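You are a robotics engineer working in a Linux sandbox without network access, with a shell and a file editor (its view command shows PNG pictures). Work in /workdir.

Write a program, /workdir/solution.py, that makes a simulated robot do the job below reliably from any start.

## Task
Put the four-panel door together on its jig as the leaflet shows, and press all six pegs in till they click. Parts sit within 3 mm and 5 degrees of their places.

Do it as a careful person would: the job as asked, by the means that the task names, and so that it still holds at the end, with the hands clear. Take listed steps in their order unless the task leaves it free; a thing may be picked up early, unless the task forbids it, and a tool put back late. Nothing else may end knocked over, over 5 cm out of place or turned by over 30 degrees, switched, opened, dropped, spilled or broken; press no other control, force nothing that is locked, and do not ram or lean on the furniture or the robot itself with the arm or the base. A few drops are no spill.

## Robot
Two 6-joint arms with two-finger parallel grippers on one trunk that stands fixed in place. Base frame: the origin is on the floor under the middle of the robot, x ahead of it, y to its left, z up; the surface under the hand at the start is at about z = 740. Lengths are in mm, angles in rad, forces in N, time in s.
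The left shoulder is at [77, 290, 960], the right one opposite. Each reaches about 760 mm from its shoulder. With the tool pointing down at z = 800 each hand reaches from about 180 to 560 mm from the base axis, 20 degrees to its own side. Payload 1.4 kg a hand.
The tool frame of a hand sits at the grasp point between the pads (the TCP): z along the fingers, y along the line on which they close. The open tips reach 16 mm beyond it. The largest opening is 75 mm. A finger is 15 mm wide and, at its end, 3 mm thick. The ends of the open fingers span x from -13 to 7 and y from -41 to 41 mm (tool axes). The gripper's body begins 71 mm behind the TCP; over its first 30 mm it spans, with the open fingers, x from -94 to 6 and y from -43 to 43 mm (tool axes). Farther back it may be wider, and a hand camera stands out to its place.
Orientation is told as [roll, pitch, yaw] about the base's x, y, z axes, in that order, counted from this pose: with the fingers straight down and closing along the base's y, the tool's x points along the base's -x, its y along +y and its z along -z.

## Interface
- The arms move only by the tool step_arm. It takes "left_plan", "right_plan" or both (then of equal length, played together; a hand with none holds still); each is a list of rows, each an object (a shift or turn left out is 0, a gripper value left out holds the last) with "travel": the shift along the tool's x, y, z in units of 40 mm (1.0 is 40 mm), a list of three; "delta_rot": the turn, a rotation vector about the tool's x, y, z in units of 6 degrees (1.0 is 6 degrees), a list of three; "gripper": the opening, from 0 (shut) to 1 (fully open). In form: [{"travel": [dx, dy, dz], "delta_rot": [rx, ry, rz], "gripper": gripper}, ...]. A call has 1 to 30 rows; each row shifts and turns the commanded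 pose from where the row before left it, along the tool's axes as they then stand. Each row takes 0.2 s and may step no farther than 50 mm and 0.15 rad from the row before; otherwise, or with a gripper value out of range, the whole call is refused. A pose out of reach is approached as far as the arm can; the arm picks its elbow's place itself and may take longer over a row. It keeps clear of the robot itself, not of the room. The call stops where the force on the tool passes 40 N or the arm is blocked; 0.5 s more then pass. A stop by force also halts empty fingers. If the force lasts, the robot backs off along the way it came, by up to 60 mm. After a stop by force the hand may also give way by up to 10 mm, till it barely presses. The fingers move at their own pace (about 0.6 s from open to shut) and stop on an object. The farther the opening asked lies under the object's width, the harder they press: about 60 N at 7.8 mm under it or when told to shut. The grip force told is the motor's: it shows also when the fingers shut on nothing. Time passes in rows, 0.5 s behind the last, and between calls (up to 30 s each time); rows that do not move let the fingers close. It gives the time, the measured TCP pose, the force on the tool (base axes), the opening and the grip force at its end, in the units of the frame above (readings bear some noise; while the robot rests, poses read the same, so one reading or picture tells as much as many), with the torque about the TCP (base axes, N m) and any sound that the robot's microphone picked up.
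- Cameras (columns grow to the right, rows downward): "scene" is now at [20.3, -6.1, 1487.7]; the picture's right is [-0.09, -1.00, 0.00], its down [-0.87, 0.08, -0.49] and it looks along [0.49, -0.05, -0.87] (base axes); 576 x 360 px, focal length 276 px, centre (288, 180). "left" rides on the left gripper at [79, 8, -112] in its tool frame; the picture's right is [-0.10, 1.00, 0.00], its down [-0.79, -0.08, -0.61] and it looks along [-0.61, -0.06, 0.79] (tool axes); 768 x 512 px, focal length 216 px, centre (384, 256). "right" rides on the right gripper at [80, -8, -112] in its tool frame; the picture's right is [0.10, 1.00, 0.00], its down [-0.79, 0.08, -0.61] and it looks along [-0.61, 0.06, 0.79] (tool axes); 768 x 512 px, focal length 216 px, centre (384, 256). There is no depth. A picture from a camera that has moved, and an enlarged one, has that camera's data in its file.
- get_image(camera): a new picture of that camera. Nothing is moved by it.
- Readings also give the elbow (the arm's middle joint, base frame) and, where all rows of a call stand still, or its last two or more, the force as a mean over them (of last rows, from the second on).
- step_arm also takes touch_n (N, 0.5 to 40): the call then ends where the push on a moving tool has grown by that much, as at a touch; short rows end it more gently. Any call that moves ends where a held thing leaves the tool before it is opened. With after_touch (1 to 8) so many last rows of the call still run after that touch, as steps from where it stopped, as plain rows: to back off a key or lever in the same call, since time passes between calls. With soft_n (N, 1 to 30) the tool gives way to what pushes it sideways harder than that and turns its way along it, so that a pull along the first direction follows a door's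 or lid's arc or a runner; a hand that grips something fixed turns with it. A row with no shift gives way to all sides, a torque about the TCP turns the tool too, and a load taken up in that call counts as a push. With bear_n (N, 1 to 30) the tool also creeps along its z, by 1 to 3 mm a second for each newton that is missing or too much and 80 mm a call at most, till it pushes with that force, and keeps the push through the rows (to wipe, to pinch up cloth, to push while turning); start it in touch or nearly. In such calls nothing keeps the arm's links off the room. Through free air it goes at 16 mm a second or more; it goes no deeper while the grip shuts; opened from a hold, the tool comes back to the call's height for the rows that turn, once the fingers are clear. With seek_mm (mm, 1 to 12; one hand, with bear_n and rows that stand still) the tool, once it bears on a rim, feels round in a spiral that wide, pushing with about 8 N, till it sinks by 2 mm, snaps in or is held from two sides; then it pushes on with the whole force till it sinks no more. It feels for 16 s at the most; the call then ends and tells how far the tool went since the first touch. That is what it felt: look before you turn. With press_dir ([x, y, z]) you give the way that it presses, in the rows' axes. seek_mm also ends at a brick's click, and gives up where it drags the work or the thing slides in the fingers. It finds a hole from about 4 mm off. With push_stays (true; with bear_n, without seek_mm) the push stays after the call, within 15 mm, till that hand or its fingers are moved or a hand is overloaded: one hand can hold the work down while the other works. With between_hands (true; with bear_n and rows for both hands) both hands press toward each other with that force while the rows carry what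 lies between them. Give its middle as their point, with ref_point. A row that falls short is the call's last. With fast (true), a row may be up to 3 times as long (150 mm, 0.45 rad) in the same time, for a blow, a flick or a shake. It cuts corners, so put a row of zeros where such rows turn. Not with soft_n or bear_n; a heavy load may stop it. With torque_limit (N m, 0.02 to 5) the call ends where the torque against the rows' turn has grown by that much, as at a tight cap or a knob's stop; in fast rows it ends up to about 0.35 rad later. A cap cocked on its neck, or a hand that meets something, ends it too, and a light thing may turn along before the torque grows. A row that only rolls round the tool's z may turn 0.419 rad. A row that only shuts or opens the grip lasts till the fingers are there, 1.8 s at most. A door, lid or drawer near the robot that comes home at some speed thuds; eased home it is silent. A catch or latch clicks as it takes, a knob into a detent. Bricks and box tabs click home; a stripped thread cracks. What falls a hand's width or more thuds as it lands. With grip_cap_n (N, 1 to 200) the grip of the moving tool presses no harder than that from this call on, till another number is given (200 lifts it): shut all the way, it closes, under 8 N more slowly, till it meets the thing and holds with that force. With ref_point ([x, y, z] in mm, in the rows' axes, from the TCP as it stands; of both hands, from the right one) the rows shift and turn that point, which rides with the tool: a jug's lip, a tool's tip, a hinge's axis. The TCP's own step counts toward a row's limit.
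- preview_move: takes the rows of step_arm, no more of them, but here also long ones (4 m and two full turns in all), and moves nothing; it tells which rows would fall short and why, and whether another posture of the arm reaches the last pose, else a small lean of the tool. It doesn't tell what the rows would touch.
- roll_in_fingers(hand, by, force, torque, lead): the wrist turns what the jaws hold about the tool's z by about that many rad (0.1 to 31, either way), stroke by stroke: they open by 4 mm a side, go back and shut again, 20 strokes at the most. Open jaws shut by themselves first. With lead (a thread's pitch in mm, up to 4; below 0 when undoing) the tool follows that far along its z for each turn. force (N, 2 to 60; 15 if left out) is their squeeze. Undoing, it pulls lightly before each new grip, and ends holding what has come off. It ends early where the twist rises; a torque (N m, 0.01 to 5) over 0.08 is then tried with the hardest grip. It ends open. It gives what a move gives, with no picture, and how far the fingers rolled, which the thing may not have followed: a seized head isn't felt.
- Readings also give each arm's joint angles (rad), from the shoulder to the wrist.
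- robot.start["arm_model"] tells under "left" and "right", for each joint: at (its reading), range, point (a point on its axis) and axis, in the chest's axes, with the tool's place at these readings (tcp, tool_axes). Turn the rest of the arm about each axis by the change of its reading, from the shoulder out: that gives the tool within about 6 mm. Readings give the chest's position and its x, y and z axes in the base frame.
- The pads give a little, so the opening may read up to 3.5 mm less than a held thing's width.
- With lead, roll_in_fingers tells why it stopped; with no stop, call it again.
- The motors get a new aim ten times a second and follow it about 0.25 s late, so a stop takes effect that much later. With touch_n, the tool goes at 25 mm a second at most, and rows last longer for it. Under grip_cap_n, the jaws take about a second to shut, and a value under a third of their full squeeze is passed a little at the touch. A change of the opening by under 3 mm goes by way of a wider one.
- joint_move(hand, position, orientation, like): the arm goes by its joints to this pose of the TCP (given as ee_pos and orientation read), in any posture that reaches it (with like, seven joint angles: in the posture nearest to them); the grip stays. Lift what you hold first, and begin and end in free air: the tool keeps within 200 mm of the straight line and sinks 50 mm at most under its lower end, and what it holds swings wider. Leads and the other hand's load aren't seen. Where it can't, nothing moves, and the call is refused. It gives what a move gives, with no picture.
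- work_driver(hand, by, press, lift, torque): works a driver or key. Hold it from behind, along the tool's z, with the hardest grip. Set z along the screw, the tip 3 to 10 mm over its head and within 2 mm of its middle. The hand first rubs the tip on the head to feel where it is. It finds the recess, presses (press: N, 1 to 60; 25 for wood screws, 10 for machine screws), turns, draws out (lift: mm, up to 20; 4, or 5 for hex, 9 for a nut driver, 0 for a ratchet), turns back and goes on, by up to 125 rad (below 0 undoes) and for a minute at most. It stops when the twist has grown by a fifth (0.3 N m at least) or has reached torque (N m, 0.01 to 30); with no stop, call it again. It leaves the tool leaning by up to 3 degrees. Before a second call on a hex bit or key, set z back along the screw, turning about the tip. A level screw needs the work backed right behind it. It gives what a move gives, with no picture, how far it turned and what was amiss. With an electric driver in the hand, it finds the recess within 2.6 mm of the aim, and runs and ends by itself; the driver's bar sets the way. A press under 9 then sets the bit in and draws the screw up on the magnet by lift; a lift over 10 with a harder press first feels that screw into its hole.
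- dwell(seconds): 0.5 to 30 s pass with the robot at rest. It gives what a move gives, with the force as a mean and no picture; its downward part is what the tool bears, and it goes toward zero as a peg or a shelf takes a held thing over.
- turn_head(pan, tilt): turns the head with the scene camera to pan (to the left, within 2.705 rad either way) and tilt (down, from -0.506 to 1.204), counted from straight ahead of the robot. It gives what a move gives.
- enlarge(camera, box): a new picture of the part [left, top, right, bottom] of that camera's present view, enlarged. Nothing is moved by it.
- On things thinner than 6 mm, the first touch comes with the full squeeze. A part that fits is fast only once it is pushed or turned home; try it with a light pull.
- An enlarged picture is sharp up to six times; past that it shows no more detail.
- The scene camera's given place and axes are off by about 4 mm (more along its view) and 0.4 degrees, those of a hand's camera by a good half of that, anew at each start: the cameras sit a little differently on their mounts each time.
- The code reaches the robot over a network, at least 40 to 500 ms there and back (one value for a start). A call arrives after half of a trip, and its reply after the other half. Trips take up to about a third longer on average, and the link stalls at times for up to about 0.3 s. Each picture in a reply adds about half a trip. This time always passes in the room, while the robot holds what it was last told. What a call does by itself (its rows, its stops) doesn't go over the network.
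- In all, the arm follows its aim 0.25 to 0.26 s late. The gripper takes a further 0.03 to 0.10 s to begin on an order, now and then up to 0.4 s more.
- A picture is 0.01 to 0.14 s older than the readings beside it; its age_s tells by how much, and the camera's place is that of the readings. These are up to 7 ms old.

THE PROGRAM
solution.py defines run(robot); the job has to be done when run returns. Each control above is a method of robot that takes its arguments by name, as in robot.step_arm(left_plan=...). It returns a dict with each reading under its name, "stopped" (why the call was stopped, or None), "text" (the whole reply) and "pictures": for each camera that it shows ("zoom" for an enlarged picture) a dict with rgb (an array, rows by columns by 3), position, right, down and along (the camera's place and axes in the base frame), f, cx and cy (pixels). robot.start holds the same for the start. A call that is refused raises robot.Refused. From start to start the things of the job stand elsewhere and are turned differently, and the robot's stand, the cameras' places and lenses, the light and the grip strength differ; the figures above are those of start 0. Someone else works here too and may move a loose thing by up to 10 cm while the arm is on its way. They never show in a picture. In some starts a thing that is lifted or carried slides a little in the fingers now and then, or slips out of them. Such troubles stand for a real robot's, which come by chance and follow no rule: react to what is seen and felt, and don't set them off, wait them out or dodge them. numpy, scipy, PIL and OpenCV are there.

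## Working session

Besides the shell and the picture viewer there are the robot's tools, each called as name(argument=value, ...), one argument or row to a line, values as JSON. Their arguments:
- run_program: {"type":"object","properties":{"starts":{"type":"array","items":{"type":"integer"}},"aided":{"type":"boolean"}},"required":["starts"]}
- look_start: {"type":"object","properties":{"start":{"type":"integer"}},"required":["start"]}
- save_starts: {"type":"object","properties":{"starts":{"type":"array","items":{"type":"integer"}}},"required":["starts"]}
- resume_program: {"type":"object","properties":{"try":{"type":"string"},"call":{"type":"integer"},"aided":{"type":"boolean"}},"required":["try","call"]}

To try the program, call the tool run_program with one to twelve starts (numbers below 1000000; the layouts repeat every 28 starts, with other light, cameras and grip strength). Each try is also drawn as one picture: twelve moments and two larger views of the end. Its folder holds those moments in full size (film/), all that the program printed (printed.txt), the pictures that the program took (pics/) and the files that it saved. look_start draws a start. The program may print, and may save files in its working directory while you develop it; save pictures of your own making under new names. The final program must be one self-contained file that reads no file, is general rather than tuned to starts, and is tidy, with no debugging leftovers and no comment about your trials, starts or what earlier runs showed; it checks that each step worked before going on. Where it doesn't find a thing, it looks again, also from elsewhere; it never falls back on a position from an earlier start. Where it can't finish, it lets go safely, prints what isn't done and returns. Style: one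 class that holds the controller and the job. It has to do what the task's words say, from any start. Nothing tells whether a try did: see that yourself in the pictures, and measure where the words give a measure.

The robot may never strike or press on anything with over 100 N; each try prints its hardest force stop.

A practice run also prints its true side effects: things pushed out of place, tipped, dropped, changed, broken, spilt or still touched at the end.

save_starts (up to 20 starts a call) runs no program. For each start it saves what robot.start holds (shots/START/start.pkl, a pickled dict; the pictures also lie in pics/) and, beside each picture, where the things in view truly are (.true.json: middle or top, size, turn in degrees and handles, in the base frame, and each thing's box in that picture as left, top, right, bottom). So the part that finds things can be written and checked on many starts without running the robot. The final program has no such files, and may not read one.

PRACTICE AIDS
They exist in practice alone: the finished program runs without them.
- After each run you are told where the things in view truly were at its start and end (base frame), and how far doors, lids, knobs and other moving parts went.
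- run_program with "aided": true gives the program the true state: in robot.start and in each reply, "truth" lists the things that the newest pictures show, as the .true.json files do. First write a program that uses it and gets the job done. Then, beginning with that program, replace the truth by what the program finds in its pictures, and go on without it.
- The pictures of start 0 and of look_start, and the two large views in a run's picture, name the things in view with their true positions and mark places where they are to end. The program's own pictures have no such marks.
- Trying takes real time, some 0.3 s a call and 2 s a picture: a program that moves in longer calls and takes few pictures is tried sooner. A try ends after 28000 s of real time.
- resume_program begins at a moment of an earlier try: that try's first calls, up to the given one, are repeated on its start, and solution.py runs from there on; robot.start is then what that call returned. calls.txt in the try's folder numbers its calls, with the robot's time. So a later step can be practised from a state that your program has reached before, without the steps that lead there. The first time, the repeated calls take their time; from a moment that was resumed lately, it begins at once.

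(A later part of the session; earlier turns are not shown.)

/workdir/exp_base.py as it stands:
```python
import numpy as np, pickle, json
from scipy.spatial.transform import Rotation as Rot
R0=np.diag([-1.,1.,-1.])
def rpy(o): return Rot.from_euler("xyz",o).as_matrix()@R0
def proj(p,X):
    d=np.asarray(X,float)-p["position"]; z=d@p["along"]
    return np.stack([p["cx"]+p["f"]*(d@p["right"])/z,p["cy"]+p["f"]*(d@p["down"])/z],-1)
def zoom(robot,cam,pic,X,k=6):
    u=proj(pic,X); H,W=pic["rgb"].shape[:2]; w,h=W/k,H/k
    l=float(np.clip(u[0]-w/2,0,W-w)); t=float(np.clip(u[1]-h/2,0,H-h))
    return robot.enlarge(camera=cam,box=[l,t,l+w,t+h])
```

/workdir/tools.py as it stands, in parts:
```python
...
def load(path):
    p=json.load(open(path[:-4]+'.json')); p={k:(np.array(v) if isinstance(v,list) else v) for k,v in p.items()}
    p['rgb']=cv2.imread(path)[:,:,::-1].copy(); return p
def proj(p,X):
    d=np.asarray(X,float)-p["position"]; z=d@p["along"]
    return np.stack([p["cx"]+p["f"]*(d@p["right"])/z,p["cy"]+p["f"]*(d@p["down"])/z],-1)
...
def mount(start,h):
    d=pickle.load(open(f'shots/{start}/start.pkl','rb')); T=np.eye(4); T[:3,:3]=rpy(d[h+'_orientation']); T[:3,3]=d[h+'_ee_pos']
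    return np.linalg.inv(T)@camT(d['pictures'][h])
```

```bash
cd /workdir; mkdir -p src
cat > src/00_head.py <<'E'
"""Assemble the four-panel door on its jig and peg it.

Every part is found by fitting its edges to the pictures. The hand cameras are
located against the jig and the parts in the same way, so all moves are made in
one frame that does not depend on the arms' own readings.
"""
import itertools
from types import SimpleNamespace

import cv2
import numpy as np
from scipy.spatial.transform import Rotation

HANDS = ("left", "right")
TABLE_Z = 740.0
BOARD = 6.0
THICK = 18.0
PEG_LENGTH, PEG_RADIUS = 34.0, 4.0
RAIL_PITCH = 112.0
HOLE_INSET = 9.5
RACK_Y, RACK_X, RACK_PITCH = -194.0, -151.0, 36.0

# Materials: log(R/G), log(B/G) and log(G), in light that shows the gripper neutral.
TABLE, MAT, WOOD, ORANGE, FENCE, RACK, PEG, METAL, HOLE, GRIPPER = range(10)
COLOUR = np.array([[-.09, -.15, 0], [.18, -.19, -.75], [.18, -.30, 0], [.33, -.78, -.15],
                   [.19, -.36, -.25], [.17, -.33, -.65], [.40, -.28, -.95], [.08, -.04, -1.0],
                   [.20, -.35, -.8], [0, 0, -1.05]])
SPREAD = np.array([[.05, .06], [.05, .06], [.06, .10], [.08, .18], [.06, .10], [.08, .13],
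                   [.13, .13], [.10, .10], [.20, .25], [.05, .06]])


def pose(xyz=(0, 0, 0), turn=(0, 0, 0)):
    """A 4x4 pose from a position and a rotation vector."""
    T = np.eye(4)
    T[:3, :3] = Rotation.from_rotvec(np.array(turn, float)).as_matrix()
    T[:3, 3] = xyz
    return T


def flat(x, y, z=0.0, yaw=0.0):
    return pose((x, y, z), (0, 0, yaw))


def inv(T):
    return np.linalg.inv(T)


def apply(T, points):
    return np.asarray(points, float) @ T[:3, :3].T + T[:3, 3]


def yaw_of(T):
    return np.arctan2(T[1, 0] - T[0, 1], T[0, 0] + T[1, 1])


def wrap(angle):
    return (angle + np.pi) % (2 * np.pi) - np.pi


def unit(v):
    return v / (np.linalg.norm(v, axis=-1, keepdims=True) + 1e-12)


def twist(A, B):
    """Shift and rotation vector that lead from pose A to pose B, in base axes."""
    return np.r_[B[:3, 3] - A[:3, 3], Rotation.from_matrix(B[:3, :3] @ A[:3, :3].T).as_rotvec()]


def moved(T, change):
    """Pose T shifted and turned about its own origin, in base axes."""
    out = pose(T[:3, 3] + change[:3], change[3:] if len(change) > 3 else (0, 0, 0))
    out[:3, :3] = out[:3, :3] @ T[:3, :3]
    return out


def block(material, lower, z0, z1, upper=None):
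    """A solid between two rectangles (x0, x1, y0, y1) at heights z0 and z1."""
    corners = [(r[i], r[j], z) for r, z in ((lower, z0), (upper or lower, z1))
               for i, j in ((0, 2), (1, 2), (1, 3), (0, 3))]
    return material, np.array(corners, float)


def centred(a, b):
    return -a / 2, a / 2, -b / 2, b / 2


def shape(blocks, holes=()):
    """Face planes and edge samples of a thing made of blocks, with round holes on top."""
    faces = ((0, 3, 2, 1), (4, 5, 6, 7), (0, 1, 5, 4), (1, 2, 6, 5), (2, 3, 7, 6), (3, 0, 4, 7))
    planes, edges = [], []
    for _, c in blocks:
        normals = [unit(np.cross(c[f[2]] - c[f[0]], c[f[3]] - c[f[1]])) for f in faces]
        planes.append([np.r_[n, -n @ c[list(f)].mean(0)] for n, f in zip(normals, faces)])
        for (f, n), (g, m) in itertools.combinations(zip(faces, normals), 2):
            ends = sorted(set(f) & set(g))
            if len(ends) == 2:
                a, b = c[ends]
                length = np.linalg.norm(b - a)
                count = int(length / min(1.5 + length / 60, 5))
                edges += [np.r_[a + (b - a) * (k + .5) / count, unit(b - a), n, m] for k in range(count)]
    ring = np.linspace(0, 2 * np.pi, 14, endpoint=False)
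    rims = [(x + r * np.cos(a), y + r * np.sin(a), z, -np.sin(a), np.cos(a), 0)
            for x, y, z, r in holes for a in ring]
    return SimpleNamespace(planes=np.array(planes), materials=np.array([m for m, _ in blocks]),
                           edges=np.array(edges), rims=np.array(rims).reshape(-1, 6),
                           corners=np.vstack([c for _, c in blocks]))


def stile_holes(x, z):
    return [(x, k * RAIL_PITCH, z, 4.2) for k in (-1, 0, 1)]


# Parts lie with x pointing the way they are slid in; a one-sided rail has its groove at +y.
# The jig's origin is on the table, under the middle of the fixed stile's grooved face.
SHAPES = {
    "jig": shape([block(MAT, (-175, 54, -150, 150), 0, BOARD),
                  block(WOOD, (0, 34, -129, 129), BOARD, BOARD + THICK),
                  block(FENCE, (34, 52, -135, 135), BOARD, BOARD + 20),
                  block(METAL, (23, 52, 48, 64), BOARD + 20, 32),
                  block(METAL, (23, 52, -64, -48), BOARD + 20, 32)],
                 stile_holes(HOLE_INSET, BOARD + THICK)),
    "rack": shape([block(RACK, centred(236, 28), 0, 20)]),
    "stile": shape([block(WOOD, centred(34, 258), 0, THICK)], stile_holes(17 - HOLE_INSET, THICK)),
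    "rail": shape([block(WOOD, centred(110, 34), 0, THICK), block(WOOD, centred(154, 22), 6, 12)],
                  [(x, 0, 12, 4.5) for x in (-65, 65)]),
    "muntin": shape([block(WOOD, centred(22, 78), 0, THICK), block(WOOD, centred(10, 89), 6, 12)]),
    "panel": shape([block(ORANGE, centred(55, 89), 6, 12),
                    block(ORANGE, centred(42, 76), 12, THICK, centred(28, 62)),
                    block(ORANGE, centred(28, 62), 0, 6, centred(42, 76))]),
    "peg": shape([block(PEG, centred(6.4, 6.4), 0, PEG_LENGTH)]),
    "finger": shape([block(GRIPPER, (-32, 8, -1, 9), -10, 18, (-6, 8, -1, 4)),
                     block(GRIPPER, (-70, 13, 2, 27), -62, -10, (-32, 8, -1, 9)),
                     block(GRIPPER, (-70, 13, 2, 27), -100, -62)]),
    "palm": shape([block(GRIPPER, (-94, 8, -48, 48), -220, -60)]),
}
E
cat > src/20_vision.py <<'E'
    # ---------------------------------------------------------------- fitting pictures

    @staticmethod
    def camera_pose(picture):
        T = np.eye(4)
        T[:3, :3] = Rotation.from_matrix(
            np.stack([picture[k] for k in ("right", "down", "along")], 1)).as_matrix()
        T[:3, 3] = picture["position"]
        return T

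    @staticmethod
    def project(picture, camera, points):
        p = (np.asarray(points, float) - camera[:3, 3]) @ camera[:3, :3]
        return p[..., :2] / np.maximum(p[..., 2:], 1) * picture["f"] + (picture["cx"], picture["cy"])

    @staticmethod
    def rays(picture, camera, pixels):
        d = (np.asarray(pixels, float) - (picture["cx"], picture["cy"])) / picture["f"]
        return np.concatenate([d, np.ones_like(d[..., :1])], -1) @ camera[:3, :3].T

    @staticmethod
    def sample(image, pixels):
        """Image values at pixel positions of any array shape."""
        at = (np.asarray(pixels) - .5).astype(np.float32).reshape(-1, 2)
        grid = np.resize(at, (len(at) // 1024 + 1, 1024, 2))
        out = cv2.remap(image, grid, None, cv2.INTER_LINEAR, borderMode=cv2.BORDER_REPLICATE)
        return out.reshape(-1, *image.shape[2:])[:len(at)].reshape(*np.shape(pixels)[:-1], *image.shape[2:])

    @staticmethod
    def chroma(rgb):
        log = np.log(np.maximum(rgb, 0) + 2)
        return np.stack([log[..., 0] - log[..., 1], log[..., 2] - log[..., 1], log[..., 1]], -1)

    @staticmethod
    def mismatch(colour, material):
        """Squared distance of a chroma from a material's."""
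        return (((colour[..., :2] - COLOUR[material, :2]) / SPREAD[material]) ** 2).sum(-1)

    def colour_cast(self, rgb):
        """Channel gains that bring the table, the largest greenish area, to its own colour."""
        colour = self.chroma(cv2.blur(rgb, (5, 5)).astype(np.float32))[::3, ::3].reshape(-1, 3)
        colour = colour[(colour[:, 2] > 4.0) & (colour[:, 2] < 5.45)]
        green = colour[(colour[:, 0] + .6 * colour[:, 1] < -.09) & (colour[:, 0] < .06)]
        a, b = np.median(green[:, :2], 0) - COLOUR[TABLE, :2] if len(green) > 100 else (0, 0)
        return np.exp([-a, 0, -b]).astype(np.float32)

    @staticmethod
    def cast(origin, directions, things):
        """Depth, material, face normal and owner of what each ray meets first."""
        with np.errstate(divide="ignore", invalid="ignore"):
            depth = np.where(directions[:, 2] < 0, (TABLE_Z - origin[2]) / directions[:, 2], 1e5)
            material, owner = np.full(len(depth), TABLE), np.full(len(depth), -1)
            normal = np.tile([0., 0, 1], (len(depth), 1))
            along = unit(directions)
            for index, thing in enumerate(things):
                form = SHAPES[thing.kind]
                corners = apply(thing.pose, form.corners) - origin
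                middle = corners.mean(0)
                size = ((corners - middle) ** 2).sum(1).max()
                near = np.flatnonzero(middle @ middle - (along @ middle) ** 2 < size)
                for plane, stuff in zip(form.planes @ inv(thing.pose), form.materials):
                    rate = directions[near] @ plane[:, :3].T
                    t = -(plane[:, :3] @ origin + plane[:, 3]) / rate
                    entries = np.where(rate < 0, t, -np.inf)
                    enter, leave = entries.max(1), np.where(rate >= 0, t, np.inf).min(1)
                    hit = (enter < leave) & (enter > 0) & (enter < depth[near])
                    at = near[hit]
                    depth[at], material[at], owner[at] = enter[hit], stuff, index
                    normal[at] = unit(plane[entries[hit].argmax(1), :3])
        return depth, material, normal, owner

    @staticmethod
    def peg_outline(peg, eye):
        """Points and directions along both sides of a peg and round its visible ends."""
        axis = peg.pose[:3, 2]
        side = unit(np.cross(axis, peg.pose[:3, 3] - eye))
        away = np.cross(side, axis)
        rows = [np.r_[peg.pose[:3, 3] + axis * h + side * s * PEG_RADIUS, axis * s]
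                for h in np.arange(3, PEG_LENGTH - 2, 1.0) for s in (-1, 1)]
        for height, sign in ((0, -1), (PEG_LENGTH, 1)):
            for a in np.linspace(-.7, .7, 7):
                rim = sign * (away * np.cos(a) + side * np.sin(a)) * (PEG_RADIUS - 1)
                rows.append(np.r_[peg.pose[:3, 3] + axis * height + rim, unit(np.cross(rim, axis)) * -sign])
        return np.array(rows)

    def expected_edges(self, picture, camera, things, tracked):
        """The edge points of the tracked things that should show, and what lies on either side."""
        eye, rows = camera[:3, 3], []
        for index, thing in enumerate(things):
            if not any(thing is t for t in tracked):
                continue
            form, R = SHAPES[thing.kind], thing.pose[:3, :3]
            if thing.kind == "peg":
                outline = self.peg_outline(thing, eye)
                rows.append(np.c_[outline, np.tile([index, PEG], (len(outline), 1))])
                continue
            view = apply(inv(thing.pose), eye) - form.edges[:, :3]
            facing = ((view * form.edges[:, 6:9]).sum(1) > 0) | ((view * form.edges[:, 9:]).sum(1) > 0)
            for part, inner in ((form.edges[facing], -1), (form.rims, HOLE)):
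                rows.append(np.c_[apply(thing.pose, part[:, :3]), part[:, 3:6] @ R.T,
                                  np.tile([index, inner], (len(part), 1))])
        rows = np.vstack(rows)
        pixel = self.project(picture, camera, rows[:, :3])
        depth = (rows[:, :3] - eye) @ camera[:3, 2]
        size = np.array(picture["rgb"].shape[1::-1])
        keep = (depth > 30) & (pixel > 5).all(1) & (pixel < size - 5).all(1)
        rows, pixel, depth = rows[keep], pixel[keep], depth[keep]
        point, owner, inner = rows[:, :3], rows[:, 6].astype(int), rows[:, 7].astype(int)
        along = self.project(picture, camera, point + .1 * rows[:, 3:6]) - pixel
        across = unit(along)[:, ::-1] * (1, -1)
        step = (.5 * picture["f"] / depth)[:, None] * across
        hits = [self.cast(eye, self.rays(picture, camera, pixel + s * step), things) for s in (-1, 1)]
        (d0, m0, n0, o0), (d1, m1, n1, o1) = hits
        own0, own1 = (o0 == owner) & (abs(d0 - depth) < 4), (o1 == owner) & (abs(d1 - depth) < 4)
        shows = (own0 | own1) & (np.minimum(d0, d1) > depth - 3)
        shows = np.where(inner == PEG, np.minimum(d0, d1) > depth - 4.5, shows)
        m0, m1 = np.where(inner == PEG, PEG, m0), np.where(inner == HOLE, HOLE, m1)
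        m0, m1 = np.where(inner == HOLE, WOOD, m0), np.where((inner == HOLE) & ~own0, WOOD, m1)
        slope = n1[:, 2] - n0[:, 2]
        keep = shows & (m0 != GRIPPER) & (m1 != GRIPPER) & ((m0 != m1) | (abs(slope) > .5))
        keep &= (np.linalg.norm(along, axis=1) * depth / picture["f"] > .03) & (np.maximum(d0, d1) < 3e3)
        keep &= (m0 != m1) | (m0 == WOOD) | (m0 == ORANGE) | (m0 == RACK)
        step_up = COLOUR[m1, 2] - COLOUR[m0, 2] + .45 * slope
        return SimpleNamespace(point=point[keep], pixel=pixel[keep], across=across[keep], owner=owner[keep],
                               before=m0[keep], after=m1[keep], step=step_up[keep])

    def match_edges(self, picture, edges, reach):
        """Offset of each expected edge along its normal, and the trust in it."""
        pitch = max(1.0, reach / 10)
        image = cv2.GaussianBlur(picture["image"], (0, 0), .7 * pitch)
        offsets = np.arange(-round(reach / pitch) - 4, round(reach / pitch) + 5) * pitch
        line = edges.pixel[:, None] + offsets[None, :, None] * edges.across[:, None]
        aside = edges.across[:, None, ::-1] * (1, -1) * 1.3 * pitch
        profile = sum(self.sample(image, line + k * aside) for k in (-1, 0, 1)) / 3
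        opponent = profile @ np.array([[.33, 2.5, 0], [.34, -2.5, -1.5], [.33, 0, 1.5]], np.float32)
        slope = np.linalg.norm(opponent[:, 4:-2] - opponent[:, 2:-4], axis=-1)
        left, peak, right = slope[:, :-2], slope[:, 1:-1], slope[:, 2:]
        before = self.chroma(profile[:, :-8] + profile[:, 1:-7] + profile[:, 2:-6])
        after = self.chroma(profile[:, 6:-2] + profile[:, 7:-1] + profile[:, 8:])
        crease = (edges.before == edges.after)[:, None]
        rise = after[..., 2] - before[..., 2]
        cost = self.mismatch(before, edges.before[:, None]) + self.mismatch(after, edges.after[:, None])
        cost += ((rise - edges.step[:, None]) / .35) ** 2
        cost += 20 * (crease & (rise * np.sign(edges.step[:, None]) < .07))
        contrast = peak / (profile[:, 4:-4].mean(-1) + 15)
        score = 2 * np.log(contrast + 1e-3) - cost / 2 - 1.5 * (offsets[4:-4] / reach) ** 2
        score[(peak < left) | (peak < right)] = -1e3
        best = np.arange(len(score)), score.argmax(1)
        bend = np.minimum(left[best] + right[best] - 2 * peak[best], -1e-3)
        offset = offsets[4:-4][best[1]] + pitch * np.clip((left[best] - right[best]) / (2 * bend), -.5, .5)
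        trust = np.clip(contrast[best] / .15 - .25, 0, 1) * np.clip((16 - cost[best]) / 8, 0, 1)
        return offset, trust * (score[best] > -100) * np.where(crease[:, 0], .5, 1)

    def likeness(self, picture, blur):
        """One map for each material: how much each pixel looks like it."""
        colour = self.chroma(cv2.GaussianBlur(picture["image"], (0, 0), 1.0))
        maps = np.stack([np.exp(-self.mismatch(colour, m) / 2 - ((colour[..., 2] - 4.9 - COLOUR[m, 2]) / .45) ** 2 / 2)
                         / SPREAD[m].prod() for m in range(len(COLOUR))], -1)
        maps[..., HOLE] = 0
        maps[..., WOOD] += maps[..., FENCE]
        maps[..., FENCE] = 0
        maps /= maps.sum(-1, keepdims=True) + .5
        maps[..., FENCE] = maps[..., WOOD]
        return cv2.GaussianBlur(maps.astype(np.float32), (0, 0), blur)

    def aim_roughly(self, picture, camera, things, tracked, pivot, span):
        """Turn the camera about the pivot, up to span rad, till the outlines fall into place."""
        edges = self.expected_edges(picture, camera, things, tracked)
        pick = np.flatnonzero((edges.before != edges.after) & (edges.after != HOLE))
        if len(pick) < 20:
            return camera
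        pick = pick[::len(pick) // 300 + 1]
        point, across = edges.point[pick], edges.across[pick]
        for width, blur in ((span, 2.5), (span / 4, 1.5)):
            maps = self.likeness(picture, blur)
            height, length = maps.shape[:2]
            steps = np.linspace(-width, width, 15)
            turns = np.array(list(itertools.product(steps, steps, steps[1::2])))
            local = np.einsum("kji,nj->kni", Rotation.from_rotvec(turns).as_matrix(), point - pivot) + pivot
            pixel, score = self.project(picture, camera, local), 0
            for side, own, other in ((-1, edges.before, edges.after), (1, edges.after, edges.before)):
                at = np.clip(pixel + side * 1.6 * blur * across, 0, (length - 1, height - 1)).astype(int)
                score += (maps[at[..., 1], at[..., 0], own[pick]] - maps[at[..., 1], at[..., 0], other[pick]]).mean(1)
            best = turns[np.argmax(score - .03 * ((turns / span) ** 2).sum(1))]
            camera = pose(pivot, best) @ pose(-pivot) @ camera
        return camera

    def fit(self, pictures, camera, doubt, things, tracked, reaches=(12, 6, 3, 2)):
        """Refine the camera and the tracked things; each gets the share of its edges that was found.

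        doubt is the camera's spread (mm and rad, base axes). A thing's own doubt is in its own
        axes, or None where it is taken as known. Things that ride on the hand follow the camera.
        """
        free = [t for t in tracked if t.doubt is not None]
        scale = np.concatenate([doubt] + [t.doubt for t in free]) + 1e-6
        total = np.zeros(len(scale))
        for reach in reaches:
            found = []
            for picture in pictures:
                edges = self.expected_edges(picture, camera, things, tracked)
                if len(edges.point):
                    span = reach * max(1, picture.get("zoom", 1) ** .7)
                    offset, edges.trust = self.match_edges(picture, edges, span)
                    edges.target = (edges.pixel * edges.across).sum(1) + offset
                    edges.local = np.array([apply(inv(t.pose), edges.point) for t in things])[
                        edges.owner, np.arange(len(offset))]
                    edges.picture, edges.noise = picture, span / reach * .5
                    found.append(edges)
            if not found:
                break
            for tight in (.7, .5, .35, .3):
                H, g = np.eye(len(scale)), -total / scale
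                for edges in found:
                    J, edges.error = self.edge_errors(edges, camera, things, free)
                    weight = edges.trust / (1 + (edges.error / (2 * edges.noise * reach * tight)) ** 2) ** 2
                    J *= scale
                    H += J.T @ (J * weight[:, None]) / (2 * edges.noise) ** 2
                    g -= J.T @ (weight * edges.error) / (2 * edges.noise) ** 2
                change = np.linalg.solve(H, g) * scale
                total += change
                shift = moved(camera, change[:6]) @ inv(camera)
                camera = shift @ camera
                for k, thing in enumerate(free, 1):
                    thing.pose = thing.pose @ pose(change[6 * k:6 * k + 3], change[6 * k + 3:6 * k + 6])
                for thing in things:
                    if thing.rides:
                        thing.pose = shift @ thing.pose
        spread = np.sqrt(np.diag(np.linalg.inv(H))) * scale if found else scale
        for k, thing in enumerate(free, 1):
            thing.spread = spread[6 * k:6 * k + 6]
        for index, thing in enumerate(things):
            good = [((abs(e.error) < 2.5 * e.noise) & (e.trust > .2))[(e.owner == index) & (e.before != e.after)]
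                    for e in found]
            thing.shown, thing.found = sum(len(k) for k in good), sum(int(k.sum()) for k in good)
        return SimpleNamespace(camera=camera, spread=spread[:6], edges=found)

    def edge_errors(self, edges, camera, things, free):
        """Distances of the model's edge points from the picture's edges, and their derivatives."""
        poses = np.array([t.pose for t in things])[edges.owner]
        arm = np.einsum("nij,nj->ni", poses[:, :3, :3], edges.local) + poses[:, :3, 3] - camera[:3, 3]
        p = arm @ camera[:3, :3]
        lateral = (edges.across * p[:, :2]).sum(1) / p[:, 2]
        picture = edges.picture
        error = lateral * picture["f"] + edges.across @ (picture["cx"], picture["cy"]) - edges.target
        pull = (np.c_[edges.across, -lateral] * picture["f"] / p[:, 2:]) @ camera[:3, :3].T
        J = np.zeros((len(arm), 6 + 6 * len(free)))
        still = ~np.array([t.rides for t in things])[edges.owner]
        J[:, :6] = -np.c_[pull, np.cross(arm, pull)] * still[:, None]
        for k, thing in enumerate(free, 1):
            own = edges.owner == next(i for i, t in enumerate(things) if t is thing)
            push = pull[own] @ thing.pose[:3, :3]
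            J[own, 6 * k:6 * k + 6] = np.c_[push, np.cross(edges.local[own], push)]
        return J, error

E
cat > vt.py <<'E'
# offline vision harness
from tools import *
import importlib, types, time
def make(frags=('20_vision',),head=None):
    src=(head or open('src/00_head.py').read())+"\nclass V:\n"+"".join(open(f'src/{f}.py').read() for f in frags)
    m=types.ModuleType('m'); exec(compile(src,'vsrc','exec'),m.__dict__); return m
m=make(); V=m.V(); globals().update({k:v for k,v in m.__dict__.items() if not k.startswith('__') and k!='V'})
def thing(kind,T,doubt=None,rides=False): return SimpleNamespace(kind=kind,pose=T,doubt=None if doubt is None else np.array(doubt,float),rides=rides)
LOOSE=[1,1,0,0,0,.02]
def truth(start):
    T={}
    for c in ('scene','left','right'):
        for t in json.load(open(f'shots/{start%28}/pics/000_{c}.true.json'))['things']: T[(t['name'],tuple(t['centre']))]=t
    return list(T.values())
def world(start,JX=60):
    tr=truth(start); out=[]
    pg=min([t for t in tr if 'peg' in t['name']],key=lambda t:t['centre'][0])['centre']
    jx,jy=pg[0]+91+JX,pg[1]+194
    out.append(thing('jig',flat(jx,jy,740)))
    out.append(thing('rack',flat(pg[0]+90,pg[1],740),LOOSE))
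    for k in range(6): out.append(thing('peg',flat(pg[0]+36*k,pg[1],744),[1,1,0,0,0,0]))
    for t in tr:
        kind={'end rail':'rail','lock rail':'rail','short muntin':'muntin','raised panel':'panel','loose door stile':'stile'}.get(t['name'])
        if kind:
            yaw=np.radians(t['yaw'])+(-np.pi/2 if kind=='rail' else np.pi/2)
            o=thing(kind,flat(*t['centre'][:2],740,yaw),LOOSE); o.name=t['name']; out.append(o)
    return out
def gripper(T,w):
    return [thing('finger',T@pose((0,w/2,0)),rides=True),thing('finger',T@np.diag([1,-1,1,1.])@pose((0,w/2,0)),rides=True),thing('palm',T.copy(),rides=True)]
def prep(p,gain=None):
    p['image']=p['rgb'].astype(np.float32)*(V.colour_cast(p['rgb']) if gain is None else gain); return p
def draw(p,res,s=2):
    im=cv2.resize(p['rgb'][:,:,::-1],None,fx=s,fy=s,interpolation=cv2.INTER_CUBIC)
    for e in res.edges:
        if e.picture is p:
            for u,tr,er in zip(e.pixel,e.trust,e.error):
                c=(0,255,0) if tr>.2 and abs(er)<2.5*e.noise else (0,0,255) if tr>.2 else (255,128,0)
                cv2.circle(im,(int(u[0]*s*16-8),int(u[1]*s*16-8)),16,c,-1,cv2.LINE_AA,4)
    return im
E
cat > t1.py <<'E'
from vt import *
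np.set_printoptions(precision=1,suppress=True,linewidth=200)
import sys
out=[];ims=[]
for st in (0,3,6,9):
  fs=[f for f in sorted(glob.glob(f'runs/008_start{st}/pics/*.png'))[3:] if 'zoom' not in f]
  for f in fs:
    h=f.split('_')[-1][:-4]; p=prep(load(f),V.colour_cast(load(f'shots/{st}/pics/000_{h}.png')['rgb'])); C=V.camera_pose(p); M=mount(st,h); T=C@inv(M)
    W=world(st); t0=time.time()
    C1=V.aim_roughly(p,C,W+gripper(T,75),W,T[:3,3],.14); t1=time.time()
    r=V.fit([p],C1,[8,8,8,.05,.05,.05],W+gripper(C1@inv(M),75),W)
    T2=r.camera@inv(M); d=twist(T,T2)
    print(st,h,T[:3,3],'err',d[:3],np.degrees(d[3:]),'jig',W[0].found,W[0].shown,sum(w.found for w in W),sum(w.shown for w in W),'sp',r.spread[:3]*10,round(t1-t0,2),round(time.time()-t1,2))
    out.append((st,h,f,T,T2))
    if st==0: ims.append(draw(p,r))
pickle.dump(out,open('tmp/cal.pkl','wb'))
cv2.imwrite('tmp/m1.png',ims[1]); cv2.imwrite('tmp/m2.png',ims[13])
E
python3 t1.py
```

```text
0 left [403.2  61.6 901.8] err [0.6 6.1 1.3] [ 1.3  0.2 -7.4] jig 305 326 1377 1596 sp [4.4 3.7 4.1] 2.22 0.56
0 left [435.6  62.4 831.3] err [-1.3  4.8  1.1] [ 1.1  0.5 -7.6] jig 147 181 1116 1285 sp [3.9 2.9 4.3] 2.05 0.81
0 left [438.5 107.2 795. ] err [-2.8  5.2  0.2] [ 3.   0.8 -7.3] jig 218 330 972 1228 sp [2.3 2.1 3.7] 1.91 0.59
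0 left [479.5  -1.5 813.2] err [-2.4  6.5 -1.8] [ 4.6 -0.2 -6.8] jig 313 357 952 1149 sp [2.1 3.1 2.1] 1.86 0.61
0 left [454.7 -59.3 825.9] err [ 2.8 10.  -4.8] [ 3.1 -1.4 -6.5] jig 314 391 652 883 sp [2.7 4.3 2.8] 1.81 0.54
0 left [400.   38.1 801.1] err [ 9.   2.4 -1.9] [ 1.1  0.2 -7.3] jig 256 322 313 386 sp [4.5 2.6 2.5] 1.61 0.55
0 left [426.   50.1 808.4] err [-4.9  3.1 -2.3] [ 0.9  0.3 -7.6] jig 231 286 363 444 sp [2.9 6.7 3.1] 1.5 0.41
0 left [557.   98.3 824.9] err [-3.9  4.5 -1.5] [ 4.3  0.8 -6.7] jig 296 405 711 931 sp [3.3 2.5 4.4] 1.59 0.64
0 left [441.3  61.  833.2] err [-0.7  6.   0.8] [ 1.2  0.3 -7.6] jig 140 173 1085 1254 sp [4.5 2.8 4.3] 1.81 0.65
0 left [330.4 103.5 845.9] err [-0.1  6.4  1.6] [ 1.2  0.5 -7.4] jig 89 106 847 1016 sp [3.7 3.8 4. ] 1.72 0.61
0 right [400.6 -56.  904.6] err [-1.3 -4.1  0.3] [-2.5  2.5  1.3] jig 326 342 1290 1516 sp [5.7 4.1 5.8] 1.89 0.62
0 right [435.3 -58.8 831.2] err [-2.7 -4.8 -0.1] [-2.4  2.5  1.1] jig 124 127 866 1004 sp [4.1 3.5 3.4] 1.75 0.64
0 right [ 437.1 -108.   795.2] err [-4.  -2.8 -3.4] [-2.6  3.5  0.8] jig 207 292 710 973 sp [2.5 2.7 5.3] 1.93 0.63
0 right [479.2   0.5 813.1] err [-1.1 -7.3 -7.4] [-3.4  2.2  1. ] jig 269 344 832 1119 sp [1.7 2.9 1.9] 1.81 0.56
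0 right [454.5  59.4 825.7] err [  1.  -11.9  -8.3] [-3.4  2.   0.7] jig 339 417 757 943 sp [2.7 3.3 2.9] 1.85 0.56
0 right [400.1 -40.6 804. ] err [  4.5 -12.5  -1.2] [-2.8  2.4  0.9] jig 282 363 343 436 sp [4.6 3.2 3.2] 1.55 0.46
0 right [426.5 -49.7 811.3] err [ 1.  -2.9 -3.2] [-2.7  2.9  1.3] jig 245 306 385 561 sp [2.8 5.1 2.4] 1.54 0.47
0 right [557.5 -98.4 824.6] err [-3.4 -2.2 -8. ] [-2.6  3.2  0.8] jig 320 396 654 856 sp [3.1 2.6 4.3] 1.55 0.5
0 right [441.3 -61.4 833.1] err [-1.2 -6.2 -0.6] [-2.5  2.4  1. ] jig 166 174 894 1040 sp [4.3 3.  3.8] 1.61 0.58
0 right [ 330.  -103.6  847.1] err [ 0.2 -6.9  1.1] [-2.7  2.8  0.9] jig 87 109 780 960 sp [3.6 4.1 4.9] 1.7 0.63
3 left [398.4  57.9 903.5] err [-4.1 -3.6  1.4] [ 0.9 -1.8 -1.2] jig 320 329 1292 1478 sp [4.4 4.6 3.7] 1.83 0.63
3 left [434.1  59.5 831.5] err [-4.5 -3.4  0.9] [ 1.  -1.6 -1.3] jig 195 229 960 1147 sp [3.6 3.7 3.8] 1.77 0.55
3 left [437.7 107.5 794.4] err [-5.9 -4.   0.9] [ 1.3 -1.8 -0.8] jig 255 365 751 994 sp [3.2 3.  4.9] 1.93 0.51
3 left [479.4  -0.5 813.8] err [-6.6 -2.9 -0.4] [ 1.2 -2.1 -0.7] jig 316 380 931 1137 sp [2.4 3.  1.8] 1.63 0.53
3 left [453.2 -58.7 826.4] err [-3.4  0.5 -1.5] [ 1.2 -1.9 -0.4] jig 338 413 796 1049 sp [2.3 4.2 2.8] 1.67 0.54
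3 left [400.4  40.6 802.7] err [1.  1.1 0.2] [ 0.9 -2.3 -0.9] jig 297 361 385 457 sp [4.1 2.9 3.4] 1.69 0.55
3 left [424.9  50.1 808.1] err [-3.3 -6.1 -0.6] [ 1.3 -2.  -1.3] jig 229 283 613 722 sp [2.7 5.  3. ] 1.5 0.54
3 left [557.7  97.3 827.6] err [-7.3 -4.6  1.5] [ 1.5 -1.6 -0.4] jig 309 413 706 889 sp [2.8 3.  4.2] 1.95 0.44
3 left [441.5  61.9 834. ] err [-3.2 -2.3  0.6] [ 1.2 -1.8 -1.2] jig 248 292 1009 1194 sp [3.5 3.  3.8] 1.57 0.56
3 left [331.3 103.2 846. ] err [-3.3 -1.5  1.3] [ 1.2 -1.9 -1. ] jig 94 118 928 1084 sp [4.  3.8 3.9] 1.59 0.61
3 right [397.2 -55.9 903.8] err [ 0.5  6.9 -1.8] [ 1.7 -3.1 -0.7] jig 323 333 1310 1469 sp [4.4 4.3 4.2] 1.81 0.64
3 right [433.7 -58.7 832.3] err [-0.1  5.4 -3.3] [ 1.4 -3.3 -0.9] jig 249 251 788 945 sp [3.3 3.1 3.9] 1.74 0.57
3 right [ 438.7 -106.7  796.2] err [0.6 5.9 3.1] [ 1.7 -3.1 -0.9] jig 290 380 861 1062 sp [1.8 2.8 4.1] 1.6 0.51
3 right [479.2   0.7 813.8] err [-1.2  5.7  3.2] [ 2.3 -3.3 -0.4] jig 327 375 731 868 sp [3.6 3.6 1.8] 1.59 0.47
3 right [454.   58.8 825.6] err [2.  3.6 1.1] [ 2.2 -2.8 -0.9] jig 337 407 806 964 sp [2.4 3.7 3. ] 1.72 0.5
3 right [401.7 -37.4 803.9] err [-0.7  8.1 -3.4] [ 1.9 -2.9 -1. ] jig 274 321 335 410 sp [5.1 4.  4.4] 1.49 0.41
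3 right [427.2 -49.7 810.5] err [ 0.6  2.9 -2.1] [ 1.1 -3.2 -0.8] jig 248 297 451 556 sp [4.  5.7 3.1] 1.51 0.72
3 right [556.4 -98.7 823.4] err [0.3 3.8 4.6] [ 1.8 -3.9 -0.5] jig 344 408 678 842 sp [2.8 2.9 4. ] 1.81 0.45
3 right [441.7 -60.5 833. ] err [ 2.5  3.3 -3.3] [ 1.3 -3.7 -1.1] jig 300 314 847 992 sp [3.1 2.9 3.5] 1.8 0.53
3 right [ 331.5 -102.4  847.3] err [ 2.3  4.6 -1.1] [ 1.4 -3.1 -1.1] jig 123 155 898 1051 sp [3.5 3.9 3.3] 1.8 0.52
6 left [394.7  58.6 904.1] err [-3.  -5.3 -4.2] [-2.1 -2.2 -0.5] jig 301 329 1560 1802 sp [4.8 3.8 4.2] 1.78 0.7
6 left [434.7  59.5 831.7] err [-2.6 -4.5 -4.2] [-1.9 -2.3 -0.4] jig 179 226 1083 1374 sp [3.2 2.8 3.3] 1.75 0.67
6 left [439.2 105.4 796.1] err [-1.9 -4.4 -0.6] [-1.7 -2.2 -0.7] jig 265 380 883 1130 sp [2.  2.3 3.8] 1.75 0.6
6 left [478.8  -1.4 813.6] err [-2.2 -2.3 -2.2] [-1.8 -2.1 -1.2] jig 329 371 690 891 sp [2.8 3.4 2.1] 1.64 0.46
6 left [453.3 -57.  825.4] err [ 0.8 -1.6 -2.7] [-1.8 -2.  -0.6] jig 327 403 917 1212 sp [2.7 3.8 3.3] 1.83 0.69
6 left [399.6  39.7 804.4] err [-0.6 -5.8 -7.6] [-2.4 -2.1 -0.2] jig 232 310 232 310 sp [5.6 4.1 4.5] 1.56 0.48
6 left [427.3  49.4 811.7] err [-3.1 -4.  -4.7] [-1.8 -2.4 -0.4] jig 226 286 352 438 sp [3.8 7.3 3.6] 1.63 0.48
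6 left [557.9  96.9 826. ] err [-0.5 -2.6  0. ] [-1.1 -2.2 -0.9] jig 329 410 526 688 sp [4.9 3.6 4.7] 1.62 0.4
6 left [441.7  61.8 833.3] err [-0.9 -3.1 -4. ] [-1.8 -2.4 -0.4] jig 238 290 1127 1409 sp [3.2 2.7 3.4] 1.78 0.63
6 left [332.4 102.6 846.5] err [-1.4 -3.3 -4.2] [-1.9 -2.4 -0.2] jig 91 120 1028 1281 sp [3.8 3.8 4.6] 1.9 0.57
6 right [398.5 -56.  904. ] err [-4.1 -1.1  2.2] [ 0.4  1.1 -1.1] jig 318 328 1457 1745 sp [5.3 3.8 4.6] 1.94 0.87
6 right [436.6 -58.3 834.1] err [-3.7 -1.4  2.5] [ 0.4  1.3 -1.2] jig 201 242 1017 1257 sp [4.2 3.5 3.8] 1.98 0.71
6 right [ 438.3 -106.6  796.3] err [-5.5 -1.3 -0.2] [ 0.6  1.7 -0.9] jig 271 383 789 1085 sp [2.6 2.4 4.1] 1.89 0.52
6 right [479.2   1.4 813.6] err [-3.7 -5.6 -4.9] [ 0.5  1.3 -0.4] jig 300 365 611 834 sp [2.3 4.  2.6] 1.79 0.65
6 right [453.5  59.3 825.1] err [-1.9 -9.4 -3.3] [ 0.1  1.5 -0.8] jig 328 413 740 972 sp [2.7 3.7 3.2] 1.89 0.61
6 right [399.8 -38.7 802.5] err [ 2.8 -9.6  0.1] [-0.2  2.2 -1.5] jig 302 354 351 409 sp [6.1 3.4 3.9] 1.73 0.4
6 right [424.2 -49.7 809.7] err [-0.7  1.4  0.3] [-0.   1.  -1.3] jig 217 267 355 464 sp [6.2 5.9 3.3] 1.69 0.51
6 right [556.6 -97.9 824.5] err [-4.4 -1.6 -4.1] [ 0.6  1.9 -0.5] jig 345 412 566 741 sp [5.2 3.1 5.3] 1.72 0.42
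6 right [441.3 -61.1 833.4] err [-2.4 -3.8  2.3] [ 0.2  1.1 -1.5] jig 172 225 944 1183 sp [4.7 3.  3.8] 2.07 0.66
6 right [ 330.3 -103.6  846.5] err [-3.2 -3.5  2. ] [ 0.1  1.1 -1.5] jig 89 116 895 1116 sp [4.  4.2 5.1] 1.86 0.74
9 left [402.5  61.  902.2] err [ 0.6 -0.1 -2.9] [ 0.3 -0.6  4.4] jig 343 366 1325 1566 sp [4.5 3.7 4.5] 1.99 0.64
9 left [436.7  61.1 832.2] err [-1.5 -1.3 -4.2] [ 0.6 -0.9  4.2] jig 246 281 1082 1300 sp [3.1 2.7 3.4] 1.74 0.58
9 left [437.9 108.2 794.9] err [-1.5 -1.2 -3.4] [-0.8 -0.2  4.1] jig 260 368 864 1158 sp [1.9 2.5 3.9] 1.89 0.58
9 left [478.8  -0.8 814.1] err [-0.7 -0.4 -5. ] [-1.6 -0.6  3.4] jig 310 365 785 1030 sp [3.8 3.2 2. ] 2.04 0.61
9 left [452.5 -59.1 824.9] err [ 0.   2.  -4.4] [-0.5  1.   4.1] jig 334 410 781 1018 sp [2.6 3.8 3.2] 1.98 0.65
9 left [400.9  40.8 803.1] err [-2.3  3.9 -4.3] [ 0.4 -0.2  4.5] jig 278 343 420 494 sp [3.5 3.3 3.2] 2.05 0.51
9 left [426.4  50.5 809.3] err [ 2.6 -0.1 -5.9] [ 0.8 -0.8  4.3] jig 257 312 396 464 sp [3.  5.7 3.3] 1.7 0.4
9 left [558.6  98.1 823.5] err [-0.8 -1.7 -3.4] [-1.6 -0.1  3.8] jig 312 408 606 797 sp [3.3 3.1 4.5] 1.91 0.44
9 left [440.3  60.9 833.6] err [-0.4 -1.3 -4.1] [ 0.5 -1.1  4.1] jig 251 289 1104 1335 sp [2.9 2.6 3.2] 2.12 0.86
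9 left [331.  102.8 846.5] err [-0.2 -0.8 -2.5] [ 0.6 -0.5  4.3] jig 90 120 753 976 sp [3.8 4.5 5. ] 1.97 1.31
9 right [398.9 -55.1 904.6] err [-0.  -7.2 -3.3] [-2.1  3.  -4.8] jig 339 352 1250 1506 sp [4.9 3.8 4.4] 2.4 0.73
9 right [436.2 -57.1 833.4] err [-0.3 -8.5 -3.4] [-2.   3.1 -4.9] jig 142 166 771 935 sp [4.2 4.2 3.6] 1.86 0.75
9 right [ 437.7 -107.4  794.8] err [-2.7 -8.3 -8.2] [-0.5  3.3 -4.7] jig 238 299 562 750 sp [2.8 3.3 5.9] 2.19 0.57
9 right [478.7   1.3 814.8] err [-5.8 -0.4  1.7] [ 0.6  3.7 -4. ] jig 81 375 338 1141 sp [7.7 7.7 6.6] 1.96 0.69
9 right [454.4  58.9 825.6] err [  1.4 -16.2 -11.9] [-1.9  4.2 -4.5] jig 304 379 750 947 sp [2.5 3.4 2.8] 1.91 0.51
9 right [401.5 -38.1 804.6] err [ 0.5 -7.6 -2. ] [-6.4  1.2 -1. ] jig 22 355 67 503 sp [18.6 13.6 11.2] 1.76 0.53
9 right [424.1 -49.1 811.8] err [ 4.8 -8.9 -5.6] [-2.3  3.2 -5. ] jig 208 291 354 518 sp [3.2 5.7 3.1] 2.23 0.5
9 right [557.5 -98.2 824.4] err [ -1.6  -6.  -10.8] [ 0.6  3.7 -3.9] jig 301 384 590 794 sp [3.6 2.7 5.2] 1.79 0.5
9 right [440.4 -61.7 833.3] err [ 0.7 -9.5 -3.5] [-2.1  2.9 -5. ] jig 189 233 758 937 sp [4.2 3.4 3.8] 1.81 0.6
9 right [ 329.6 -103.4  846.8] err [  0.5 -11.2  -2.5] [-2.4  3.1 -5.1] jig 88 120 786 975 sp [3.9 4.2 3.6] 1.88 0.66
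```

```bash
cd /workdir; python3 -c "
import cv2
a=cv2.imread('tmp/m1.png'); cv2.imwrite('tmp/m1.png',cv2.resize(a[180:760,100:1536],None,fx=1.2,fy=1.2))"
```

```text
(no output)
```

View /workdir/tmp/m1.png

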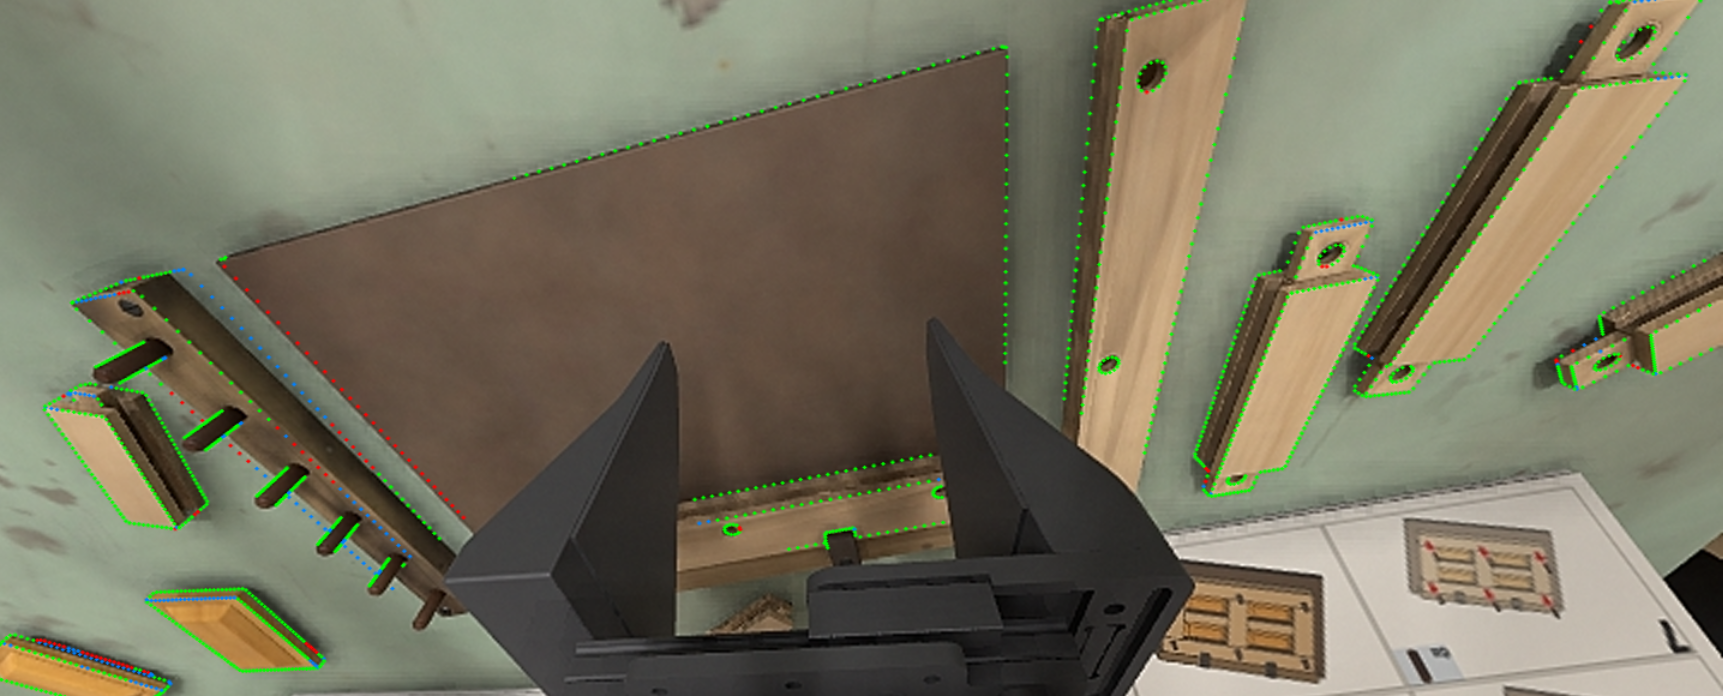

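```bash
cd /workdir; cat > t2.py <<'E'
from vt import *
from scipy.spatial import cKDTree
np.set_printoptions(precision=2,suppress=True,linewidth=200)
D=dict(B=4.,bx0=-175.,bx1=54.,by=150.,fx=52.,fy=135.,fz=20.,cx0=23.,cx1=52.,cy0=48.,cy1=64.,cz=32.,hi=9.5,hr=4.2,rl=236.,rw=30.,rz=18.,sw=34.,sl=258.,body=110.,tot=154.,tw=22.,t0=6.,t1=12.,th=65.,thr=4.5,rwid=34.,mw=22.,ml=78.,ms=10.,mt=89.,pw=55.,pl=89.,p0=6.,p1=12.,pa=42.,pb=76.,pc=28.,pd=62.,T=18.)
def shapes(D):
    d=SimpleNamespace(**D); sh=lambda x,z:[(x,k*112,z,d.hr) for k in(-1,0,1)]
    return {"jig": shape([block(MAT,(d.bx0,d.bx1,-d.by,d.by),0,d.B),block(WOOD,(0,d.sw,-d.sl/2,d.sl/2),d.B,d.B+d.T),block(FENCE,(d.sw,d.fx,-d.fy,d.fy),d.B,d.B+d.fz),
        block(METAL,(d.cx0,d.cx1,d.cy0,d.cy1),d.B+d.fz,d.cz),block(METAL,(d.cx0,d.cx1,-d.cy1,-d.cy0),d.B+d.fz,d.cz)],sh(d.hi,d.B+d.T)),
     "rack":shape([block(RACK,centred(d.rl,d.rw),0,d.rz)]),
     "stile":shape([block(WOOD,centred(d.sw,d.sl),0,d.T)],sh(d.sw/2-d.hi,d.T)),
     "rail":shape([block(WOOD,centred(d.body,d.rwid),0,d.T),block(WOOD,centred(d.tot,d.tw),d.t0,d.t1)],[(x,0,d.t1,d.thr) for x in(-d.th,d.th)]),
     "muntin":shape([block(WOOD,centred(d.mw,d.ml),0,d.T),block(WOOD,centred(d.ms,d.mt),d.t0,d.t1)]),
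     "panel":shape([block(ORANGE,centred(d.pw,d.pl),d.p0,d.p1),block(ORANGE,centred(d.pa,d.pb),d.p1,d.T,centred(d.pc,d.pd)),block(ORANGE,centred(d.pc,d.pd),0,d.p0,centred(d.pa,d.pb))])}
groups=[]
for st,h,f,T,T2 in pickle.load(open('tmp/cal.pkl','rb')):
    if st in(0,3) and (len(groups)<10 or T[2,3]<830): groups.append([st,h,[prep(load(f),V.colour_cast(load(f'shots/{st}/pics/000_{h}.png')['rgb']))],T2@mount(st,h)])
for run in('005','006'):
    g=None
    for f in sorted(glob.glob(f'runs/{run}_start0/pics/*.png'))[3:]:
        h=f.split('_')[-1][:-4]
        if h=='scene': continue
        if h!='zoom':
            gain=V.colour_cast(load(f'shots/0/pics/000_{h}.png')['rgb']); p=prep(load(f),gain); M=mount(0,h); T=V.camera_pose(p)@inv(M)
            T=moved(T,np.r_[[0,5,0],np.radians([2,0,-7.3])] if h=='left' else np.r_[[-2,-5,-2],np.radians([-2.5,2.7,1])]); W=world(0)
            C=V.aim_roughly(p,T@M,W+gripper(T,75),W,T[:3,3],.07)
            r=V.fit([p],C,[8,8,8,.05,.05,.05],W+gripper(C@inv(M),75),W)
            g=[0,h,[p],r.camera]; ok=sum(w.found for w in W)/sum(w.shown for w in W); print(f,round(ok,2))
            if ok>.65: groups.append(g)
        else:
            p=prep(load(f),gain); p['zoom']=p['f']/215.5; g[2].append(p)
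gain=V.colour_cast(load(f'shots/0/pics/000_scene.png')['rgb'])
ps=[prep(load(f),gain) for f in sorted(glob.glob('runs/004_start0/pics/*zoom.png'))[4:]]
for p in ps: p['zoom']=p['f']/276
W=world(0); r=V.fit(ps,V.camera_pose(ps[0]),[4,4,6,.01,.01,.01],W,W); groups.append([0,'scene',ps,r.camera])
keys=list(D)
for it in range(5):
    S0=shapes(D); m.SHAPES.update(S0)
    pts=lambda s:np.vstack([s.edges[:,:3],s.rims[:,:3]])
    dP={k:[] for k in S0}
    for key in keys:
        S1=shapes(D|{key:D[key]+1e-6})
        for k in S0:
            a,b=pts(S0[k]),pts(S1[k]); dP[k].append((b-a)/1e-6 if a.shape==b.shape else a*0)
    dP={k:np.stack(v,1) for k,v in dP.items()}; tree={k:cKDTree(pts(S0[k])) for k in S0}
    HH=np.eye(len(keys))/9; gg=np.zeros(len(keys)); tot=[0,0]
    for g in groups:
        st,h,ps,C=g; W=world(st); things=W+(gripper(C@inv(mount(st,h)),75) if h!='scene' else [])
        r=V.fit(ps,C,[8,8,8,.05,.05,.05],things,W,(6,4) if it<2 else (4,2.5)); g[3]=r.camera
        free=[t for t in W if t.doubt is not None]; sc=np.concatenate([[8,8,8,.05,.05,.05]]+[t.doubt for t in free])+1e-6
        n=len(sc); H=np.zeros((n+len(keys),)*2); H[:n,:n]=np.eye(n); b=np.zeros(len(H))
        for e in r.edges:
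            J,err=V.edge_errors(e,r.camera,things,free); Jd=np.zeros((len(err),len(keys)))
            for i,t in enumerate(things):
                o=e.owner==i
                if t.kind in tree and o.any():
                    idx=tree[t.kind].query(e.local[o])[1]; Jd[o]=np.einsum('nkj,nj->nk',dP[t.kind][idx],(-J[o,:3])@t.pose[:3,:3])
            w=e.trust/(1+(err/(e.noise*(4 if it<2 else 2)))**2)**2/(2*e.noise)**2; A=np.c_[J*sc,Jd]; H+=A.T@(A*w[:,None]); b[n:]-=Jd.T@(w*err)
        HH+=H[n:,n:]-H[n:,:n]@np.linalg.solve(H[:n,:n],H[:n,n:]); gg+=b[n:]
        tot[0]+=sum(w.found for w in W); tot[1]+=sum(w.shown for w in W)
    for k in('sl','by'): i=keys.index(k); HH[i,i]+=1e5
    d=np.linalg.solve(HH,gg)
    for k,x in zip(keys,d): D[k]+=np.clip(x,-3,3)
    print(tot,flush=True)
sd=np.sqrt(np.diag(np.linalg.inv(HH)))
print({k:f'{D[k]:.2f}~{s:.2f}' for k,s in zip(keys,sd)})
pickle.dump(groups,open('tmp/groups.pkl','wb'))
print([(w.kind,np.round(w.pose[:2,3],1)) for w in W[:8]])
E
time python3 t2.py
```

```text
runs/005_start0/pics/002_left.png 0.87
runs/005_start0/pics/008_left.png 0.7
runs/005_start0/pics/012_left.png 0.8
runs/005_start0/pics/017_right.png 0.75
runs/006_start0/pics/002_left.png 0.84
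runs/006_start0/pics/004_left.png 0.78
runs/006_start0/pics/008_left.png 0.83
runs/006_start0/pics/011_left.png 0.76
runs/006_start0/pics/016_right.png 0.79
runs/006_start0/pics/018_right.png 0.66
runs/006_start0/pics/022_right.png 0.78
runs/006_start0/pics/025_right.png 0.8
[33008, 43343]
[38176, 43138]
[38717, 43167]
[38728, 43091]
[38672, 43019]
{'B': '8.05~0.04', 'bx0': '-173.91~0.05', 'bx1': '54.63~0.25', 'by': '149.99~0.00', 'fx': '52.54~0.10', 'fy': '134.72~0.05', 'fz': '18.43~0.06', 'cx0': '23.82~0.09', 'cx1': '50.59~0.13', 'cy0': '48.51~0.05', 'cy1': '63.56~0.05', 'cz': '31.78~0.08', 'hi': '9.32~0.05', 'hr': '4.02~0.03', 'rl': '227.57~0.27', 'rw': '27.73~0.06', 'rz': '15.15~0.05', 'sw': '34.24~0.04', 'sl': '258.00~0.00', 'body': '109.15~0.10', 'tot': '153.38~0.12', 'tw': '21.81~0.09', 't0': '6.62~0.06', 't1': '11.28~0.04', 'th': '65.08~0.07', 'thr': '4.40~0.04', 'rwid': '33.69~0.05', 'mw': '21.69~0.06', 'ml': '76.90~0.12', 'ms': '9.16~0.22', 'mt': '88.07~0.17', 'pw': '54.66~0.09', 'pl': '88.53~0.12', 'p0': '6.89~0.08', 'p1': '11.22~0.07', 'pa': '46.98~1.70', 'pb': '80.90~1.46', 'pc': '26.92~0.38', 'pd': '59.03~0.38', 'T': '17.72~0.02'}
[('jig', array([557.,   0.])), ('rack', array([ 497.3, -194.1])), ('peg', array([ 406.3, -193.5])), ('peg', array([ 442.3, -193.5])), ('peg', array([ 478.3, -193.5])), ('peg', array([ 514.2, -193.6])), ('peg', array([ 550.2, -193.6])), ('peg', array([ 586.2, -193.6]))]
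real	2m2.801s
user	2m55.171s
sys	0m3.247s
```

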